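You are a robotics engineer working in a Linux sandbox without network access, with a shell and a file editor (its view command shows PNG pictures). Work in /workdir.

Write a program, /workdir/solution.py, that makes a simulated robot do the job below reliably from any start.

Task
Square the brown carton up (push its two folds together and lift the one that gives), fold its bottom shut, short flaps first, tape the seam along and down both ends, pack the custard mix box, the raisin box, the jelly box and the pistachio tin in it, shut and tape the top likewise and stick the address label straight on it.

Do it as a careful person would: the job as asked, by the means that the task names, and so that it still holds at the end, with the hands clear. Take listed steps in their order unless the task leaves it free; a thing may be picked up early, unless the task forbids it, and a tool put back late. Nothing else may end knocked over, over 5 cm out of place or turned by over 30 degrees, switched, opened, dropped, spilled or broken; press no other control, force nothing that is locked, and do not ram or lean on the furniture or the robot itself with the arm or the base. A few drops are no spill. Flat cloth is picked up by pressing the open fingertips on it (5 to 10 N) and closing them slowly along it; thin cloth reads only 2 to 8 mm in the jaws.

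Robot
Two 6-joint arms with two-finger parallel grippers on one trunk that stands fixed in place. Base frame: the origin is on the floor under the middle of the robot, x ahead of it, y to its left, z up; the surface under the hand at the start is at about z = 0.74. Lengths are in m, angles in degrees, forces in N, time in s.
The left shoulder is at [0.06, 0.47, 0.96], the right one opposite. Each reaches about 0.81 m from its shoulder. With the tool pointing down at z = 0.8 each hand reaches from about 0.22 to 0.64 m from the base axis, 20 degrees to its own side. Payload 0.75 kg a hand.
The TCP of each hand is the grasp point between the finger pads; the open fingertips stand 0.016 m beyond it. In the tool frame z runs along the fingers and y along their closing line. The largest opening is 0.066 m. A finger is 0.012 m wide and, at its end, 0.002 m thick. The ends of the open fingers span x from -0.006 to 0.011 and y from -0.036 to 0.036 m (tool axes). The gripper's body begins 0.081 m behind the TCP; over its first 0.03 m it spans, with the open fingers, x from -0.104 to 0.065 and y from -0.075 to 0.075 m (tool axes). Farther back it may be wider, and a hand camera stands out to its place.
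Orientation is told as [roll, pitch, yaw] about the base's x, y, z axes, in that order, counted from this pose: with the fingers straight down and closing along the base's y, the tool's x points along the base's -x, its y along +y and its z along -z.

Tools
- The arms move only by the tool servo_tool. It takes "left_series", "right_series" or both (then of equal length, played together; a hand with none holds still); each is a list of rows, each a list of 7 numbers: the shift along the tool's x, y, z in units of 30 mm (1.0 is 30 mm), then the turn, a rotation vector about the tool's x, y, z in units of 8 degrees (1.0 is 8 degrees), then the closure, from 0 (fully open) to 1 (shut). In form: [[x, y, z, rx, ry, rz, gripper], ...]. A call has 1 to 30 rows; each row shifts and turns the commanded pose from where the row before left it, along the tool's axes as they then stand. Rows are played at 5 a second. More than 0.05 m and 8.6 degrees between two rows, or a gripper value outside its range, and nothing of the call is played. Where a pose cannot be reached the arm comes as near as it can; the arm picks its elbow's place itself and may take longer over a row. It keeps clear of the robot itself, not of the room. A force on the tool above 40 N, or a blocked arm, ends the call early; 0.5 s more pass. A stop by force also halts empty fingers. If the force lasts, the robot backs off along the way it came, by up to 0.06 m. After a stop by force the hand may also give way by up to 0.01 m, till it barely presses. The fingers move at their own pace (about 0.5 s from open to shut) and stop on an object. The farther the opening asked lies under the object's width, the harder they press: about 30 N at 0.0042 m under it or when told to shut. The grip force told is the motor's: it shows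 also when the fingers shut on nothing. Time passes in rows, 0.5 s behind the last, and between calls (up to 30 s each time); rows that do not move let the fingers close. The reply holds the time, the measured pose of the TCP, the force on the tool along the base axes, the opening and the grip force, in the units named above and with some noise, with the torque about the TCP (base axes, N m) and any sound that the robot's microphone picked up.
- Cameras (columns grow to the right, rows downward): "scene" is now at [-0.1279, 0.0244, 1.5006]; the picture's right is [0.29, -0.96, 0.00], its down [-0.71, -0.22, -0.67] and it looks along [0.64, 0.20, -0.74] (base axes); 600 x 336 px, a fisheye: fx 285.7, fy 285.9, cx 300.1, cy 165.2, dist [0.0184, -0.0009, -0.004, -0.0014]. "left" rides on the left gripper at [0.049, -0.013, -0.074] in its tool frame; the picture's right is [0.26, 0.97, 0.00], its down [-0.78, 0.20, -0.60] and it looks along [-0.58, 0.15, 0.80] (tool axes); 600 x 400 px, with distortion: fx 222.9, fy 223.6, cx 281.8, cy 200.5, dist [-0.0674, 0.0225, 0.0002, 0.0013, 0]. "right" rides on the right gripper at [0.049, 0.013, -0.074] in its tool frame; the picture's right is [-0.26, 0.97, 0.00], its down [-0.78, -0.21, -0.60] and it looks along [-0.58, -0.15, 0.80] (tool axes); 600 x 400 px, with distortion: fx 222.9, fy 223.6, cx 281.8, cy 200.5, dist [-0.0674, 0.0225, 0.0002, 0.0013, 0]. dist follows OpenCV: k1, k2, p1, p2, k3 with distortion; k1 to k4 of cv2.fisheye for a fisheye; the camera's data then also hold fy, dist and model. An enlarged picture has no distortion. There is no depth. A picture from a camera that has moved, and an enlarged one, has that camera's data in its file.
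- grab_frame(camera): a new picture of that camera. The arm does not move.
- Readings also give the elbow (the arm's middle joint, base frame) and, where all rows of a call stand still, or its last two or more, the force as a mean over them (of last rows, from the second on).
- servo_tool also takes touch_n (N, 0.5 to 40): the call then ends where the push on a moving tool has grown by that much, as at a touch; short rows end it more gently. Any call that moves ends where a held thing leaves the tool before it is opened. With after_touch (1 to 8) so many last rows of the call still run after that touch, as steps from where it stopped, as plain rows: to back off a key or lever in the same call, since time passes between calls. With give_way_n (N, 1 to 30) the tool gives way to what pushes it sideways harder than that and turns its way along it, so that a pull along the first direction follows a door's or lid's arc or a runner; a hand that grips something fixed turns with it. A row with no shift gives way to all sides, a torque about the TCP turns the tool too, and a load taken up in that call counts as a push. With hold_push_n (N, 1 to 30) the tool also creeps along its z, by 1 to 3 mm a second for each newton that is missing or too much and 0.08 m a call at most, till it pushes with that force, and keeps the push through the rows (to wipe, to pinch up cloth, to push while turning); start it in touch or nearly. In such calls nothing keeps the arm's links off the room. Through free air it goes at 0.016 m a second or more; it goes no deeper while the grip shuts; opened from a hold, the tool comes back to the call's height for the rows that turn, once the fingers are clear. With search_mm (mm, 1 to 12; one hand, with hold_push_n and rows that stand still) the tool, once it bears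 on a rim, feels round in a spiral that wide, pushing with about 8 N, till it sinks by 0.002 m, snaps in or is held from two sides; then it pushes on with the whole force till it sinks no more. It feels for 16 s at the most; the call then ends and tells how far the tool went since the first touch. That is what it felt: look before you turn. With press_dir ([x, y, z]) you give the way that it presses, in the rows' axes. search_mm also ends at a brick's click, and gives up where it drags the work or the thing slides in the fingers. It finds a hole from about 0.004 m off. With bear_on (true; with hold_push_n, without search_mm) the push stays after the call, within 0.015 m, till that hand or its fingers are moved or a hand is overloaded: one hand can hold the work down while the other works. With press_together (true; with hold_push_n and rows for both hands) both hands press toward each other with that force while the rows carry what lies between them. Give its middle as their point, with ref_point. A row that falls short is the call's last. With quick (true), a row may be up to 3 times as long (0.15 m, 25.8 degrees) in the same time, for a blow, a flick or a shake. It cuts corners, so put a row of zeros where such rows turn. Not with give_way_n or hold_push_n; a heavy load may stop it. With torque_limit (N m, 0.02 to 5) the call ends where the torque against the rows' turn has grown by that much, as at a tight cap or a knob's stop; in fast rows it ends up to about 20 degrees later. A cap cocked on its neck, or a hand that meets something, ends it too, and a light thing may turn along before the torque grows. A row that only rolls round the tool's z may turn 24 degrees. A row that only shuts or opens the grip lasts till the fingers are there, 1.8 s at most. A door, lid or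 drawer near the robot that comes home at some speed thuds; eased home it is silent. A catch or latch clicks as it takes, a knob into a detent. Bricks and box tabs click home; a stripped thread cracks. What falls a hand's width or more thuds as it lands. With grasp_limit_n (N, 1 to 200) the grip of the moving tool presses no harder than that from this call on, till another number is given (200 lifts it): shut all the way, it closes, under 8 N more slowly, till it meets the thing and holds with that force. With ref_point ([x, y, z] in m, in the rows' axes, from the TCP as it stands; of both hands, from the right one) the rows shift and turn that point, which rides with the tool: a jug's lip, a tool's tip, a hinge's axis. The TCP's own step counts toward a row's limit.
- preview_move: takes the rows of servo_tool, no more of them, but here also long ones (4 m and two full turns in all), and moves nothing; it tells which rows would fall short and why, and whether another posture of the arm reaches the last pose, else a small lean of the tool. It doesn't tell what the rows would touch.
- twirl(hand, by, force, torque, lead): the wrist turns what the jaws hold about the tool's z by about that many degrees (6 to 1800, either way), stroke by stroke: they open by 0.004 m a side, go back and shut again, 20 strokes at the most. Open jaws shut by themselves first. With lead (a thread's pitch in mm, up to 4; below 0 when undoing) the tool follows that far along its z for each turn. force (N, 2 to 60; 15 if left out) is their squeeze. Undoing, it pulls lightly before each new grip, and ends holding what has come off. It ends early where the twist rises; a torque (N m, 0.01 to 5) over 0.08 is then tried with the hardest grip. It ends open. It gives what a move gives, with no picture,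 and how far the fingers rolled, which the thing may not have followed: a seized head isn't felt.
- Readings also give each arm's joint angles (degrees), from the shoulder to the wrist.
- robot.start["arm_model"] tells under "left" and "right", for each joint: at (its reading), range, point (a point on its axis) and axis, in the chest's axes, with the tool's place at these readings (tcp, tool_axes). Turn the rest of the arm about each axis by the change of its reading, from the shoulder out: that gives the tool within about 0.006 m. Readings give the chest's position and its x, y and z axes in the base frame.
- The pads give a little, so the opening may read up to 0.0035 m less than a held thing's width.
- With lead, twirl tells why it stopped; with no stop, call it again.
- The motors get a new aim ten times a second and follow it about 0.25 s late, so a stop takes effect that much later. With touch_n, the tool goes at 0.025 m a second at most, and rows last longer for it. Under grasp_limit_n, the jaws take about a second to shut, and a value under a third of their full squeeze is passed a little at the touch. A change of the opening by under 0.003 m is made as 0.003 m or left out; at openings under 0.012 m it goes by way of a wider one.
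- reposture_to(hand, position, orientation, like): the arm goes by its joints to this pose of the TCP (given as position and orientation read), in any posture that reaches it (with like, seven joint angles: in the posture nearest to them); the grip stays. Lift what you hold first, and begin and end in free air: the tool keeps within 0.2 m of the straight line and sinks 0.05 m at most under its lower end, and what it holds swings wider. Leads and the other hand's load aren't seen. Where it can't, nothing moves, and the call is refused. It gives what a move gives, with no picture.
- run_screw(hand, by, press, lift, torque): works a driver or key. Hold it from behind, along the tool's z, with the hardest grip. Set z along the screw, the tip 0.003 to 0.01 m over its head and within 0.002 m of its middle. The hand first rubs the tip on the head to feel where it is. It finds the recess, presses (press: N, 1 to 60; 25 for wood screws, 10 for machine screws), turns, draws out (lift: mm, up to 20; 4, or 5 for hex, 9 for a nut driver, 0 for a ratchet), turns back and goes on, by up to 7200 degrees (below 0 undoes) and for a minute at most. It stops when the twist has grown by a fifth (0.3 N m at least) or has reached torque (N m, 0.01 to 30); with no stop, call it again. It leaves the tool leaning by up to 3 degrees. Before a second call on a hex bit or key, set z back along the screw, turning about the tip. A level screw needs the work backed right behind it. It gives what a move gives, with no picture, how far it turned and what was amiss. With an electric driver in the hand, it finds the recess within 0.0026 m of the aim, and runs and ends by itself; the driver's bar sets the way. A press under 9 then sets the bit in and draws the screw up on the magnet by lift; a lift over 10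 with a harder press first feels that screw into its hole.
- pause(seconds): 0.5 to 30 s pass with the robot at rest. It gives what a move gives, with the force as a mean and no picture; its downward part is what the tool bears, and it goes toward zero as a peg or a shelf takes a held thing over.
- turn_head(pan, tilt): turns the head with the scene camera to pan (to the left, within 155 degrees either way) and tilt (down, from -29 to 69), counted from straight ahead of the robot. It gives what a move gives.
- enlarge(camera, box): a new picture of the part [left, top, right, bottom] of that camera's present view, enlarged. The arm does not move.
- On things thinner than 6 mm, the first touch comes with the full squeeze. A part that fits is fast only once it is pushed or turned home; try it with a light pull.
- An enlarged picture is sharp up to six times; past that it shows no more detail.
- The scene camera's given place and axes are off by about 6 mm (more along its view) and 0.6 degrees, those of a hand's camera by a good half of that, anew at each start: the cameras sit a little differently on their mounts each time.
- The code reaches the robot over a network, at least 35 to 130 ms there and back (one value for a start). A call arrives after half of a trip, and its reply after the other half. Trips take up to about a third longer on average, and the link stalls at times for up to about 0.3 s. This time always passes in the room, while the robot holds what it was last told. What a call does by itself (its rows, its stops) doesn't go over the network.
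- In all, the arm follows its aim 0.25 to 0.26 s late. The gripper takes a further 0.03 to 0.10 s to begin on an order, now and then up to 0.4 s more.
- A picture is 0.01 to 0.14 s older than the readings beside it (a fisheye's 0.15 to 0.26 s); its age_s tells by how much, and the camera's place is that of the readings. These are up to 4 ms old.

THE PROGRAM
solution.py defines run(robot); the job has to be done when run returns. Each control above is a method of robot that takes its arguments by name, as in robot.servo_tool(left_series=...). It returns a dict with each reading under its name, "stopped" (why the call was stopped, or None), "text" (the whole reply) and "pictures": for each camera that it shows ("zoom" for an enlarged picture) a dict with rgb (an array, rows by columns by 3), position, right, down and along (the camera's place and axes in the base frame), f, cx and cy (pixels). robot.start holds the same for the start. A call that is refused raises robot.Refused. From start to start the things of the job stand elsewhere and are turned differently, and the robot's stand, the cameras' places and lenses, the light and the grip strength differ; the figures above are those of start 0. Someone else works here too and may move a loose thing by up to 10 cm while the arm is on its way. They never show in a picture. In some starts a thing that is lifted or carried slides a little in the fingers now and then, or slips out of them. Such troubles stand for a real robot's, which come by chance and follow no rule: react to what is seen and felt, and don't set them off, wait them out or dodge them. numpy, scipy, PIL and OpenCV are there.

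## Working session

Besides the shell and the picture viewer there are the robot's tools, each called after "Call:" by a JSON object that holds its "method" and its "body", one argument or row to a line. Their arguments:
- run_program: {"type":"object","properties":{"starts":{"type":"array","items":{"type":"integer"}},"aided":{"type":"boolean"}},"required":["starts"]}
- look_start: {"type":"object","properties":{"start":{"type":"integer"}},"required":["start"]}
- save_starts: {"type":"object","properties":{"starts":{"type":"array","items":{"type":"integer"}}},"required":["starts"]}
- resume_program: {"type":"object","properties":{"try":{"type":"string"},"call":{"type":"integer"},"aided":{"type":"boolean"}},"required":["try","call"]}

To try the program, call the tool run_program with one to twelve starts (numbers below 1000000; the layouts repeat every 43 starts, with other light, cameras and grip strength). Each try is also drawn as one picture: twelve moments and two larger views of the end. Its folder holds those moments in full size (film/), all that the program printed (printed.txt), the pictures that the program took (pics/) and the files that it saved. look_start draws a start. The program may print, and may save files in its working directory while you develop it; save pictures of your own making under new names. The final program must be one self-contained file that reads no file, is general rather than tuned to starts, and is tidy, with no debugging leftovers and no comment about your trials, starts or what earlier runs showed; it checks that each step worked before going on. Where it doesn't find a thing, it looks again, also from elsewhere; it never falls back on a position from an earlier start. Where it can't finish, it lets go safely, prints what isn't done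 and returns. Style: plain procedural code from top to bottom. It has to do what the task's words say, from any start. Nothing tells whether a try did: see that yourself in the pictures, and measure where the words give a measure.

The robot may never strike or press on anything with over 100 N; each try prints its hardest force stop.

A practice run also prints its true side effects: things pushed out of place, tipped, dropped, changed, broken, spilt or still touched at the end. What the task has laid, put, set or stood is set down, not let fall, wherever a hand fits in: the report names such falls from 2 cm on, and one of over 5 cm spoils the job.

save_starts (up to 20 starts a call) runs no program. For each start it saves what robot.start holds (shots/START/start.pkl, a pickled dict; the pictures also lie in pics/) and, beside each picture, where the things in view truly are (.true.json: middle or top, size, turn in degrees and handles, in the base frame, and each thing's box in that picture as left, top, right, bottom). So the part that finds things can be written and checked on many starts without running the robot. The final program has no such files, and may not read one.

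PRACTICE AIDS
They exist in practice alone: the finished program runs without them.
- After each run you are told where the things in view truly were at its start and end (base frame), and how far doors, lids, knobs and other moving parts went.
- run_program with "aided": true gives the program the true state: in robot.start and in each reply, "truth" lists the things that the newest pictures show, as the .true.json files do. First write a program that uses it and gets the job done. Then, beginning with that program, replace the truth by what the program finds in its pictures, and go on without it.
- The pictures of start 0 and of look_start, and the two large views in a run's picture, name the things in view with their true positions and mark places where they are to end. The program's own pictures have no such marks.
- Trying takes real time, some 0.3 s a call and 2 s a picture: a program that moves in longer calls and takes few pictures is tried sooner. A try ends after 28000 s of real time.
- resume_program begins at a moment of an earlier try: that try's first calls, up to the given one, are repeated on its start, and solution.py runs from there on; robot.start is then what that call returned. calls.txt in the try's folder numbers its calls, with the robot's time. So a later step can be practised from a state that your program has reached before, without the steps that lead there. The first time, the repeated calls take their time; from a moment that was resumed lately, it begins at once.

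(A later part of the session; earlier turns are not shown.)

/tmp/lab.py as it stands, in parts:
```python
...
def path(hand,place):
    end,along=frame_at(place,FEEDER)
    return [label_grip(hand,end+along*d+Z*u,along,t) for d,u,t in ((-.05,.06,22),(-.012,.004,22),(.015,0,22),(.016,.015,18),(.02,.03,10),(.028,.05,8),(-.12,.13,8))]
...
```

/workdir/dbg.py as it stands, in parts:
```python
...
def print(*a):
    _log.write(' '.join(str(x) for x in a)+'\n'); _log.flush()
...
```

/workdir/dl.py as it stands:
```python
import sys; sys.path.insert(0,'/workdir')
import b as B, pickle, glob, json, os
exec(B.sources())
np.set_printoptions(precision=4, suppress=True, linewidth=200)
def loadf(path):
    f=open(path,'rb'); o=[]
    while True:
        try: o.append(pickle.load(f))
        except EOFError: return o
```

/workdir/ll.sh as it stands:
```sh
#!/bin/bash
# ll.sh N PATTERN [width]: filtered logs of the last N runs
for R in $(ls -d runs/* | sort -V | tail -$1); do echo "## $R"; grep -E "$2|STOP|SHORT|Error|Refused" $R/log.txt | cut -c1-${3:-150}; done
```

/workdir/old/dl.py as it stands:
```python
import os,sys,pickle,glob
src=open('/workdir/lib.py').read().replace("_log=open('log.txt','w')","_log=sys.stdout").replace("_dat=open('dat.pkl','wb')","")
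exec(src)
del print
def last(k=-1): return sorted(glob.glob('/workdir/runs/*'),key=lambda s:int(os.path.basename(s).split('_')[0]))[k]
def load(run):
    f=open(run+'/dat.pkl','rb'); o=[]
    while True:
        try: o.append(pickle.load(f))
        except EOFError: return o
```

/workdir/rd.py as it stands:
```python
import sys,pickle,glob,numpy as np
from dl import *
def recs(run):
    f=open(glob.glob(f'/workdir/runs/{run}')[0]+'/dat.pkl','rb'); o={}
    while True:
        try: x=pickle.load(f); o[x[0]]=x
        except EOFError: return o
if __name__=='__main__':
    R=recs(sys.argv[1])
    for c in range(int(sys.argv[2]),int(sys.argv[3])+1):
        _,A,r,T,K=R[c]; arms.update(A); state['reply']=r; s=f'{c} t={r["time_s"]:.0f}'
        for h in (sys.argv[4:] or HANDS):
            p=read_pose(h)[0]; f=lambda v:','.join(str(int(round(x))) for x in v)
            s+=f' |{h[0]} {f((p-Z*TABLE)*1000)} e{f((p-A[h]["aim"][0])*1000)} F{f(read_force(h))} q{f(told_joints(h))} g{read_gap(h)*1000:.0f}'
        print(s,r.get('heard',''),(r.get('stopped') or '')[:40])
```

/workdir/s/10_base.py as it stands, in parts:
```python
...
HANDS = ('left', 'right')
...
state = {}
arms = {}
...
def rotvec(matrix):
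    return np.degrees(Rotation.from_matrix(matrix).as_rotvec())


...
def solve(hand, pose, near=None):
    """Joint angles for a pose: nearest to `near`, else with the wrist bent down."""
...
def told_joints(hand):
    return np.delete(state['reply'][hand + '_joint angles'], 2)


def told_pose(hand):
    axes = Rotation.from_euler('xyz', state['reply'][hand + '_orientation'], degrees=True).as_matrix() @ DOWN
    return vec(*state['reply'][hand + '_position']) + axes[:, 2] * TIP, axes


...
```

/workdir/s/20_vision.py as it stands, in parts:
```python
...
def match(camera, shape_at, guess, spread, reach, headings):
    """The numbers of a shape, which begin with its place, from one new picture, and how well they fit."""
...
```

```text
truly, at the end (base frame, m): brown carton middle [0.441, -0.17, 0.795], turned -61.0 degrees; raisin box middle [0.354, -0.165, 0.805], turned 120.0 degrees; address label middle [0.348, -0.224, 0.85], turned -151.0 degrees; goods board middle [0.383, 0.238, 0.745], turned -93.0 degrees; red tape gun middle [0.522, -0.461, 0.769], turned 11.0 degrees; brown carton right wall middle [0.426, -0.301, 0.795], turned to 90.0 degrees (shut 90.0, open 0.0); brown carton right top flap middle [0.408, -0.267, 0.844], turned to 89.9 degrees (shut 90.0, open 0.0); brown carton back top flap middle [0.34, -0.226, 0.848], turned to 90.2 degrees (shut 90.0, open 0.0)
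truly, parts that move: brown carton front bottom flap turns from 90 (shut) to 0 (open) degrees: 0 at the start, -3.5 to 90.3 on the way, 90 at the end; brown carton left bottom flap turns from 90 (shut) to 0 (open) degrees: 0 at the start, 0 to 105 on the way, 89.7 at the end; brown carton back bottom flap turns from 90 (shut) to 0 (open) degrees: 0 at the start, -11.7 to 90.3 on the way, 90 at the end; brown carton left wall turns from 90 (shut) to 0 (open) degrees: 2 at the start, 2 to 135 on the way, 90 at the end; brown carton back wall turns from 90 (shut) to 0 (open) degrees: 178 at the start, 45 to 178 on the way, 90 at the end; brown carton left top flap turns from 90 (shut) to 0 (open) degrees: 0 at the start, -12.2 to 105.7 on the way, 89.9 at the end; brown carton front top flap turns from 90 (shut) to 0 (open) degrees: 0 at the start, -27 to 90.3 on the way, 90.2 at the end; brown carton back top flap turns from 90 (shut) to 0 (open) degrees: 0 at the start, -53.3 to 90.3 on the way, 90.2 at the end

start 27: the program ran to its end; ended at 716 s after 397 calls; force stops 0; side effects: none; picture: runs/093_start27/film.png
truly, at the start (base frame, m): custard mix box middle [0.338, 0.095, 0.771], turned -87.0 degrees; brown carton inside top [0.449, -0.118, 0.818], turned -100.0 degrees; raisin box middle [0.448, 0.09, 0.765], turned -87.0 degrees; jelly box middle [0.448, 0.21, 0.764], turned -3.0 degrees; pistachio tin middle [0.338, 0.22, 0.771], turned -90.0 degrees; address label middle [0.654, 0.12, 0.815], turned -119.0 degrees; goods board middle [0.398, 0.15, 0.745], turned -90.0 degrees; brown carton left bottom flap middle [0.414, -0.082, 0.748], turned to 0.0 degrees (shut 90.0, open 0.0); brown carton front bottom flap middle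 [0.405, -0.111, 0.742], turned to 0.0 degrees (shut 90.0, open 0.0); brown carton back bottom flap middle [0.38, -0.258, 0.751], turned to 0.0 degrees (shut 90.0, open 0.0); brown carton left wall middle [0.5, -0.096, 0.748], turned to 2.0 degrees (shut 90.0, open 0.0); brown carton back wall middle [0.47, -0.274, 0.751], turned to 178.0 degrees (shut 90.0, open 0.0); label feeder middle [0.677, 0.107, 0.777], turned -119.0 degrees; brown carton left top flap middle [0.586, -0.111, 0.748], turned to 0.0 degrees (shut 90.0, open 0.0); brown carton front top flap middle [0.585, -0.141, 0.742], turned to 0.0 degrees (shut 90.0, open 0.0)
truly, at the end (base frame, m): brown carton middle [0.292, -0.237, 0.869], turned -53.0 degrees; custard mix box middle [0.338, 0.095, 0.771], turned -87.0 degrees; raisin box middle [0.448, 0.09, 0.765], turned -87.0 degrees; jelly box middle [0.448, 0.21, 0.764], turned -3.0 degrees; pistachio tin middle [0.338, 0.22, 0.771], turned -90.0 degrees; address label middle [0.654, 0.12, 0.815], turned -119.0 degrees; red tape gun middle [0.516, -0.56, 0.769], turned 18.0 degrees; brown carton right wall middle [0.417, -0.275, 0.869], turned to 91.1 degrees (shut 90.0, open 0.0); brown carton front bottom flap middle [0.301, -0.23, 0.959], turned to 16.5 degrees (shut 90.0, open 0.0); brown carton right bottom flap middle [0.393, -0.245, 0.922], turned to 83.9 degrees (shut 90.0, open 0.0); goods board middle [0.398, 0.15, 0.745], turned -90.0 degrees; brown carton right top flap middle [0.417, -0.275, 0.782], turned to -0.1 degrees (shut 90.0, open 0.0)
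truly, parts that move: brown carton left bottom flap turns from 90 (shut) to 0 (open) degrees: 0 at the start, 0 to 105.5 on the way, 76.4 at the end; brown carton front bottom flap turns from 90 (shut) to 0 (open) degrees: 0 at the start, -5.1 to 90.4 on the way, 16.5 at the end; brown carton back bottom flap turns from 90 (shut) to 0 (open) degrees: 0 at the start, -14.8 to 34.6 on the way, -2.4 at the end; brown carton left wall turns from 90 (shut) to 0 (open) degrees: 2 at the start, 2 to 133.3 on the way, 91.1 at the end; brown carton back wall turns from 90 (shut) to 0 (open) degrees: 178 at the start, 46.7 to 178 on the way, 88.9 at the end; brown carton left top flap turns from 90 (shut) to 0 (open) degrees: 0 at the start, 0 to 0.2 on the way, 0.1 at the end; brown carton front top flap turns from 90 (shut) to 0 (open) degrees: 0 at the start, -2.6 to 16.9 on the way, 0.9 at the end; brown carton right bottom flap turns from 90 (shut) to 0 (open) degrees: -0 at the start, -0 to 106.9 on the way, 83.9 at the end
```

```bash
cd /workdir; ./ll.sh 12 'TROUBLE|GAVE|END|^LAB|SHORT|Error' 170
```

```text
## runs/093_start4
LAB uvz=0,-27,110 yaw=1 tilt=0 z=[0.85, 0.85] c=375,-214
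== END [661] t=1261.3
## runs/093_start7
SHORT 491 [('left hand out of reach, approached as far as the arm can', "row 8 (row 8: the arm can't take that pose from this posture; short by 0.009 m and 3.0 degrees)")
LAB uvz=0,-32,110 yaw=0 tilt=0 z=[0.85, 0.851] c=379,-226
== END [641] t=1262.4
## runs/093_start10
STOP 89 stopped in row 2 (left hand): the arm was blocked (hand on something outside); the commanded pose is now the m
TROUBLE [89] square the carton up: a move was stopped in row 2 (left hand): the arm was blocked (hand on something outside); the commanded pose is now the measured one pl
IndexError: index 14 is out of bounds for axis 0 with size 12
## runs/093_start14
LAB uvz=1,-33,110 yaw=1 tilt=0 z=[0.85, 0.85] c=374,-228
== END [657] t=1218.2
## runs/093_start20
TROUBLE [81] square the carton up: a fingertip has slipped off its fold lift_fold:994<square_up:1021<open_carton:1775<attempt:1867
LAB uvz=-1,-33,110 yaw=0 tilt=0 z=[0.85, 0.85] c=375,-218
== END [764] t=1365.2
## runs/093_start21
SHORT 497 [('left hand out of reach, approached as far as the arm can', "row 10 (row 10: the arm can't take that pose from this posture; short by 0.01 m and 4.0 degrees)"
TROUBLE [632] stick the label on: the left hand cannot reach [ 0.329 -0.211  0.922] commands:212<play:225<move:271<press:1698<stick_label:1718
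TROUBLE [651] stick the label on: the left hand cannot reach [ 0.326 -0.244  0.91 ] swing:298<stick_label:1716<label_carton:1836<attempt:1867
TROUBLE [669] stick the label on: the left hand cannot reach [ 0.346 -0.262  0.91 ] swing:298<stick_label:1716<label_carton:1836<attempt:1867
TROUBLE [679] stick the label on: the right hand cannot reach [ 0.408 -0.316  0.955] swing:298<stick_label:1701<label_carton:1836<attempt:1867
GAVE UP
## runs/093_start22
LAB uvz=-3,-30,110 yaw=1 tilt=0 z=[0.85, 0.85] c=375,-210
== END [666] t=1226.4
## runs/093_start23
TROUBLE [319] turn the carton over: the carton cannot be brought into place bring_to:1757<turn_over:1810<attempt:1867
TROUBLE [351] turn the carton over: the carton is not to be seen find:662<find_carton:853<find_again:869<bring_to:1747<turn_over:1810
TROUBLE [377] turn the carton over: the carton is not to be seen find:662<find_carton:853<find_again:869<turn_over:1809<attempt:1867
TROUBLE [405] turn the carton over: the carton is not to be seen find:662<find_carton:853<find_again:869<bring_to:1747<turn_over:1810
GAVE UP
## runs/093_start24
TROUBLE [116] square the carton up: the carton is not to be seen find:662<find_carton:853<open_carton:1779<attempt:1867
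IndexError: index 14 is out of bounds for axis 0 with size 12
## runs/093_start25
SHORT 133 [('left hand out of reach, approached as far as the arm can', "row 15 (row 15: the arm can't take that pose from this posture; short by 0.004 m and 7.0 degrees)
TROUBLE [209] shut and tape the bottom: the tape does not stick to the seam lay_along:1376<tape_left_end:1438<shut_and_tape:1798<attempt:1867
STOP 505 stopped in row 4 (right hand): the held thing left the tool; the commanded pose is now the measured one
TROUBLE [505] pack the jelly box: a move was stopped in row 4 (right hand): the held thing left the tool; the commanded pose is now the measured one play:245<move:271<tak
STOP 544 stopped in row 2 (right hand): the force on the tool passed its limit at 60 N (the readings are from after the
TROUBLE [544] pack the jelly box: a move was stopped in row 2 (right hand): the force on the tool passed its limit at 60 N (the readings are from after the stop); the com
STOP 568 stopped in row 2 (right hand): the force on the tool passed its limit at 48 N (the readings are from after the
TROUBLE [568] pack the jelly box: a move was stopped in row 2 (right hand): the force on the tool passed its limit at 48 N (the readings are from after the stop); the com
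STOP 590 stopped in row 4 (right hand): the force on the tool passed its limit at 40 N (the readings are from after the
TROUBLE [590] pack the jelly box: a move was stopped in row 4 (right hand): the force on the tool passed its limit at 40 N (the readings are from after the stop); the com
GAVE UP
## runs/093_start26
SHORT 141 [('left hand out of reach, approached as far as the arm can', "row 14 (row 14: the arm can't take that pose from this posture; short by 0.004 m and 6.0 degrees)
LAB uvz=-2,-30,110 yaw=1 tilt=0 z=[0.85, 0.85] c=373,-208
== END [648] t=1278.4
## runs/093_start27
STOP 147 stopped in row 20 (left hand): the arm was blocked; the commanded pose is now the measured one
TROUBLE [147] shut and tape the bottom: a move was stopped in row 20 (left hand): the arm was blocked; the commanded pose is now the measured one play:245<move:271<fold_l
SHORT 156 [('left hand out of reach, approached as far as the arm can', 'row 8 (row 8: joint 6 at its end (1 is at the shoulder); short by 0.01 m and 2.0 degrees)')]
TROUBLE [266] shut and tape the bottom: the tape does not stick to the end of the carton lay_on_end:1419<tape_right_end:1430<shut_and_tape:1796<attempt:1867
TROUBLE [349] shut and tape the bottom: the carton is not to be seen find:662<find_carton:853<shut_and_tape:1793<attempt:1867
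TROUBLE [385] shut and tape the bottom: the fingers have missed the flap pinch_card:1075<fold_long_flaps:1135<shut_and_tape:1790<attempt:1867
GAVE UP
```

```bash
cd /workdir && for s in 10 20 24; do echo "=== $s"; grep -E 'sq |TROUBLE|^flat' runs/093_start$s/log.txt | head -14 | cut -c1-120; done;  for s in 4 7 14 21 22 23 25 26 27; do echo -n "$s: "; grep -E 'sq ' runs/093_start$s/log.txt | awk '$3<=30{printf "%s/%s:%s,%s,%s ", $3,$4,substr($5,3),substr($6,6),gensub(/.*,/,"",1,$13)}'; echo; done
```

```text
=== 10
flat [ 0.4192 -0.156  71.534 ] 0.023606340864527314 goal [ 0.39 -0.17 81.  ] 0.019278896081045216
flat [ 0.392  -0.1711 80.9986] 0.017165039041701906 goal [ 0.39 -0.17 81.  ] 0.019278896081045216
[80] sq 0 3 w=2.0 span=352 g=20 |l 422,12,1 e2,3,0 F-6,10,7 |r 365,-335,17 e0,4,1 F-3,-3,2
[81] sq 0 14 w=2.0 span=351 g=22 |l 423,11,1 e2,2,0 F1,17,8 |r 366,-335,17 e0,4,1 F-3,-14,0
[82] sq 9 14 w=2.0 span=351 g=22 |l 423,11,1 e2,2,0 F1,18,9 |r 366,-333,42 e0,4,3 F1,-14,-2
[83] sq 20 11 w=2.0 span=352 g=22 |l 423,10,1 e2,2,0 F-2,16,6 |r 368,-331,69 e1,-1,2 F-2,-12,-3
[84] sq 30 9 w=2.0 span=354 g=22 |l 423,11,1 e3,2,0 F2,12,9 |r 373,-328,92 e4,-8,2 F-2,-17,1
[87] sq 0 3 w=2.0 span=352 g=20 |l 420,12,1 e-1,3,0 F-8,12,8 |r 367,-335,18 e1,4,2 F-3,-3,2
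[88] sq 0 20 w=2.6 span=351 g=23 |l 421,11,1 e1,2,0 F-2,28,10 |r 366,-335,18 e1,4,2 F-7,-19,1
TROUBLE [89] square the carton up: a move was stopped in row 2 (left hand): the arm was blocked (hand on something outsi
=== 20
flat [ 0.4326 -0.2117 84.6887] -0.00015244508164646842 goal [ 0.36 -0.22 81.  ] 0.01873683444561941
flat [ 0.3636 -0.2206 81.4984] 0.018711477161406385 goal [ 0.36 -0.22 81.  ] 0.01873683444561941
[79] sq 0 3 w=2.0 span=354 g=20 |l 393,-37,1 e2,3,0 F-3,10,7 |r 339,-386,18 e1,3,2 F-2,-2,2
[80] sq 0 14 w=2.0 span=352 g=22 |l 393,-38,1 e3,3,0 F-4,25,10 |r 339,-386,19 e1,3,3 F-4,-16,1
[81] sq 9 14 w=2.0 span=298 g=20 |l 345,-72,2 e-45,-31,1 F-4,6,1 |r 333,-366,44 e-6,21,5 F2,0,-4
TROUBLE [81] square the carton up: a fingertip has slipped off its fold lift_fold:994<square_up:1021<open_carton:1775<at
flat [ 0.3489 -0.2764 94.5363] -0.02217996876795496 goal [ 0.36 -0.22 81.  ] 0.01873683444561941
flat [ 0.36   -0.186  82.4005] -0.015079999807702527 goal [ 0.36 -0.22 81.  ] 0.01873683444561941
flat [ 0.3679 -0.1571 81.2458] -0.02688869785127379 goal [ 0.36 -0.22 81.  ] 0.01873683444561941
flat [ 0.3627 -0.193  81.8885] -0.008389295099607452 goal [ 0.36 -0.22 81.  ] 0.01873683444561941
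flat [ 0.3713 -0.164  79.3972] -0.025558082238579846 goal [ 0.36 -0.22 81.  ] 0.01873683444561941
flat [ 0.3579 -0.1914 83.7559] -0.009817283807100396 goal [ 0.36 -0.22 81.  ] 0.01873683444561941
flat [ 0.3622 -0.2203 81.1096] 0.01867601860751822 goal [ 0.36 -0.22 81.  ] 0.01873683444561941
[208] sq 0 3 w=2.0 span=353 g=21 |l 391,-41,1 e1,0,0 F-6,12,5 |r 336,-389,15 e0,-1,-1 F-3,-4,3
=== 24
flat [  0.3838  -0.1542 103.474 ] 0.003836887681556156 goal [ 0.38 -0.18 93.  ] 0.018811566221716425
flat [ 0.3824 -0.1818 93.1103] 0.02066990788336115 goal [ 0.38 -0.18 93.  ] 0.018811566221716425
[79] sq 0 3 w=2.0 span=354 g=20 |l 374,3,0 e2,3,-1 F-6,12,8 |r 390,-350,17 e-2,2,1 F0,-2,0
[80] sq 0 14 w=2.0 span=352 g=22 |l 375,2,0 e3,2,-1 F-5,22,12 |r 389,-350,17 e-3,2,1 F4,-16,2
[81] sq 9 14 w=2.0 span=353 g=22 |l 375,1,0 e3,1,-1 F-3,18,7 |r 388,-349,42 e-3,1,2 F3,-14,-3
[82] sq 20 11 w=2.0 span=310 g=20 |l 350,-21,3 e-22,-21,2 F-4,3,1 |r 380,-322,69 e-11,21,3 F4,0,-3
[83] sq 30 9 w=2.0 span=312 g=20 |l 355,-19,4 e-17,-19,3 F-3,3,0 |r 383,-317,93 e-8,15,3 F0,0,-4
[84] sq 45 6 w=2.0 span=305 g=20 |l 363,-28,9 e-11,-15,4 F-4,4,2 |r 383,-310,122 e-7,8,1 F0,1,-3
[85] sq 54 4 w=2.0 span=301 g=20 |l 368,-57,9 e-7,-11,2 F-3,4,1 |r 386,-329,137 e-4,5,0 F1,0,-3
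[86] sq 62 4 w=2.0 span=294 g=20 |l 370,-81,10 e-6,-8,1 F-3,5,2 |r 386,-340,147 e-5,4,0 F0,1,-4
[87] sq 75 3 w=2.0 span=278 g=20 |l 372,-96,10 e-5,-6,1 F1,-1,3 |r 386,-329,160 e-4,1,0 F-1,-1,-4
[88] sq 90 3 w=2.0 span=252 g=20 |l 374,-97,10 e-4,-5,1 F1,-1,1 |r 385,-296,164 e-3,-1,1 F1,1,-2
[89] sq 96 3 w=2.0 span=238 g=20 |l 374,-97,10 e-4,-6,1 F2,-2,2 |r 386,-280,162 e-1,-2,0 F1,0,-2
TROUBLE [116] square the carton up: the carton is not to be seen find:662<find_carton:853<open_carton:1779<attempt:1867
4: 0/3:2.0,352,17 0/14:2.0,351,18 9/14:2.0,351,42 20/11:2.0,352,69 30/9:2.0,354,92 0/3:2.0,352,17 0/20:2.2,349,18 9/20:12.0,349,44 20/17:23.2,346,71 30/12:33.0,341,94 
7: 0/3:2.0,353,16 0/14:2.0,351,17 9/14:2.0,352,42 20/11:2.0,353,69 30/9:2.0,355,92 0/3:2.0,353,16 0/20:2.0,351,17 9/20:12.3,350,44 20/17:23.4,347,71 30/12:34.0,341,96 
14: 0/3:2.0,355,17 0/14:2.0,354,18 9/14:11.6,354,43 20/11:22.2,351,69 30/9:33.3,346,95 
21: 0/3:2.0,355,16 0/14:2.2,353,18 9/14:11.4,353,42 20/11:22.3,350,69 30/9:32.8,345,93 
22: 0/3:2.0,353,17 0/14:2.0,352,17 9/14:2.0,352,42 20/11:2.0,353,68 30/9:2.0,355,92 0/3:2.0,353,15 0/20:2.0,351,16 9/20:12.2,351,42 20/17:23.5,347,70 30/12:34.6,341,96 
23: 0/3:2.0,352,18 0/14:2.0,352,18 9/14:11.3,352,42 20/11:22.3,348,70 30/9:32.6,343,94 
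25: 0/3:2.0,352,14 0/14:2.0,352,15 9/14:11.4,351,39 20/11:21.9,348,65 30/9:32.7,342,91 
26: 0/3:2.0,353,18 0/14:2.0,352,18 9/14:2.0,352,43 20/11:2.0,353,68 30/9:2.1,354,91 0/3:2.0,352,17 0/20:2.0,351,18 9/20:12.1,350,44 20/17:23.4,347,72 30/12:34.5,341,98 
27: 0/3:2.0,352,17 0/14:2.0,349,17 9/14:2.0,350,41 20/11:2.0,350,68 30/9:2.0,352,91 0/3:2.0,351,15 0/20:2.7,348,18 9/20:12.2,348,43 20/17:23.0,344,69 30/12:33.7,339,94 
```

```bash
cd /workdir && cat > /tmp/o.py <<'E'
import sys,re; sys.path.insert(0,'/workdir')
from rd import *
for run in ['093_start%d'%s for s in (10,4,7,22,26,27)]+['089_start%d'%s for s in (3,4,7,14)]:
    R=recs(run); out=[]
    for l in open(f'/workdir/runs/{run}/log.txt'):
        m=re.match(r'\[(\d+)\] sq (0|9) 20',l)
        if m:
            _,A,r,T,K=R[int(m.group(1))]; arms.update(A); state['reply']=r
            for h in HANDS:
                s=A[h]['sent']; t=told_pose(h); q=solve(h,s,told_joints(h))
                out.append(f"{h[0]} {np.linalg.norm(s[0]-t[0])*1000:.0f}mm {np.linalg.norm(rotvec(s[1].T@t[1])):.1f}d q{np.abs(q-told_joints(h)).max():.1f}")
    print(run,out[:4])
E
python3 /tmp/o.py; grep -n '^89\b\|^88\b' runs/093_start10/calls.txt | cut -c1-300;  grep -rh 'blocked' runs/0[6-9]*/log.txt | grep STOP | cut -d' ' -f3- | cut -c1-90 | sort | uniq -c
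```

```text
093_start10 ['l 83mm 6.1d q7.5', 'r 27mm 4.1d q4.3']
093_start4 ['l 53mm 4.7d q4.6', 'r 31mm 4.8d q4.7', 'l 53mm 4.5d q4.6', 'r 32mm 4.7d q5.0']
093_start7 ['l 54mm 4.4d q5.0', 'r 34mm 5.0d q4.9', 'l 54mm 4.2d q5.0', 'r 32mm 5.0d q5.0']
093_start22 ['l 59mm 4.6d q5.6', 'r 39mm 5.1d q5.6', 'l 59mm 4.5d q5.6', 'r 38mm 5.5d q5.7']
093_start26 ['l 55mm 4.2d q5.5', 'r 43mm 5.4d q5.9', 'l 55mm 4.2d q5.5', 'r 43mm 5.5d q6.1']
093_start27 ['l 59mm 4.2d q5.3', 'r 40mm 5.2d q5.7', 'l 59mm 4.2d q5.2', 'r 39mm 5.7d q5.9']
089_start3 ['l 61mm 4.8d q5.4', 'r 37mm 5.6d q5.2', 'l 61mm 4.7d q5.4', 'r 37mm 5.6d q5.5']
089_start4 ['l 57mm 4.4d q5.0', 'r 35mm 5.4d q5.1', 'l 56mm 4.0d q5.0', 'r 34mm 5.4d q5.3']
089_start7 ['l 54mm 4.6d q5.1', 'r 35mm 4.7d q4.9', 'l 54mm 4.5d q5.1', 'r 33mm 4.8d q5.2']
089_start14 ['l 73mm 6.1d q7.0', 'r 34mm 4.5d q5.2', 'l 73mm 5.9d q7.1', 'r 33mm 4.6d q5.3']
88:88 189.4 s servo_tool
89:89 190.3 s servo_tool
      1 stopped in row 2 (left hand): the arm was blocked (hand on something outside); the command
      2 stopped in row 20 (left hand): the arm was blocked; the commanded pose is now the measured
      1 stopped in row 4 (left hand): the arm was blocked (hand on something outside); the command
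      1 stopped in row 6 (right hand): the arm was blocked (hand on something outside); the comman
```

```bash
cd /workdir && awk '/== 2/{f=1} f' runs/093_start27/log.txt | sed -n 2,32p | cut -c1-150;  python3 rd.py 093_start27 142 147 left
```

```text
[110] seen 10 scene 348,-230 [92.5 -0.2 -1.8 -4.1 -6.3 -4.2] 0.82 227
  lies [0.  0.1] 0.83 196
[116] pinch 0.0032 |r 329,-228,160 e-1,3,-1 F0,-2,2
[123] seen 11 scene 410,-209 [49.1  0.9  6.2 -0.2 -8.1 -6.4] 0.33 72
[125] seen 12 scene 379,-209 [122.2  -3.5  -2.9  -2.5  -2.1  -1.1] 0.87 253
[127] seen 13 scene 379,-210 [122.2  -3.5  -3.   -2.4  -2.1  -1.1] 0.88 253
[127] stands l=0 r=0 f=0 b=-1 w=86.7 c=381,-205,916 -58 |r 298,-639,254 e-2,1,-6 F3,-2,1
  lies [-0.  -0.1] 0.84 205
[135] 0 l=2 r=2 f=0 b=-1 w=86.7 c=382,-209,916 -58 |l 320,-117,242 e0,-1,3 F-2,5,0 |r 421,-275,249 e2,-2,2 F2,0,-2
[136] 20 l=20 r=20 f=0 b=-1 w=87.0 c=382,-210,916 -58 |l 332,-134,240 e0,0,4 F-4,8,2 |r 408,-256,246 e2,-4,3 F2,-3,-1
[137] 45 l=43 r=41 f=0 b=-1 w=87.0 c=382,-210,916 -58 |l 342,-153,225 e0,-2,7 F-3,7,4 |r 397,-236,232 e3,-2,1 F3,-2,3
[138] 70 l=66 r=56 f=-5 b=-3 w=85.2 c=384,-206,916 -56 |l 349,-164,209 e14,3,12 F-1,7,9 |r 401,-217,220 e1,-2,2 F-4,-5,3
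[139] 97 l=99 r=30 f=-1 b=-1 w=87.4 c=384,-209,916 -55 |l 321,-179,180 e0,-4,7 F0,1,5 |r 405,-195,203 e-2,4,0 F-4,-3,0
[140] 97 l=100 r=30 f=-1 b=-1 w=87.4 c=384,-209,916 -55 |r 404,-195,174 e-1,0,0 F-1,-1,1
[141] l=94 r=30 f=-1 b=-1 w=87.4 c=384,-209,916 -55 |l 275,-99,235 e1,-1,1 F2,-6,-2
[146] pinch 0.0025 |l 279,-198,230 e1,-1,3 F-3,6,1
STOP 147 stopped in row 20 (left hand): the arm was blocked; the commanded pose is now the measured one
TROUBLE [147] shut and tape the bottom: a move was stopped in row 20 (left hand): the arm was blocked; the commanded pose is now the measured one play
SHORT 156 [('left hand out of reach, approached as far as the arm can', 'row 8 (row 8: joint 6 at its end (1 is at the shoulder); short by 0.01 m and 
   R 156 {'left hand out of reach, approached as far as the arm can': 'row 8 (row 8: joint 6 at its end (1 is at the shoulder); short by 0.01 m and 2.
[162] seen 14 scene 360,-208 [102.8  -3.2   1.2  -3.1  -2.7  -0.4] 0.77 224
[164] seen 15 scene 361,-208 [102.8  -3.1  55.   55.   -2.7   2.3] 0.92 205
[166] seen 16 scene 360,-208 [102.8  -3.3  80.   80.   72.   73.2] 0.70 126
[168] seen 17 scene 361,-208 [102.8  -3.1  55.   55.   -2.6   2.3] 0.90 202
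  lies [-0. -0.] 0.9 201
[174] pinch 0.0025 |l 329,500,255 e-1,0,-5 F2,-1,-1 |r 439,-189,202 e0,1,2 F0,0,6
[181] seen 18 scene 379,-210 [122.   -2.8  55.   55.   -2.1   1.9] 0.90 207
[183] seen 19 scene 379,-210 [122.   -2.8  55.   55.   -2.1   1.9] 0.90 207
[185] seen 20 scene 379,-210 [122.1  -2.8  55.   55.   -2.1   1.9] 0.89 203
[185] stands l=55 r=30 f=1 b=-1 w=87.5 c=382,-206,916 -58 |r 301,-643,265 e1,-3,5 F3,-2,1
  lies [ 0.2 -0.1] 0.88 176
142 t=280 |l 240,-130,251 e-34,-31,17 F0,0,2 q81,25,98,57,-29,-44 g66  
143 t=281 |l 239,-129,249 e2,2,2 F0,0,0 q81,25,98,57,-29,-44 g66  
144 t=282 |l 237,-131,247 e-1,1,-1 F-1,2,2 q81,25,98,57,-28,-44 g66  
145 t=284 |l 280,-198,231 e1,-1,4 F-1,6,1 q78,39,76,64,-22,-54 g66  
146 t=285 |l 279,-198,230 e1,-1,3 F-3,6,1 q78,39,76,64,-22,-54 g2  
147 t=290 |l 299,-184,234 e0,0,0 F-1,3,3 q69,38,84,-7,-28,49 g15  stopped in row 20 (left hand): the arm w
```

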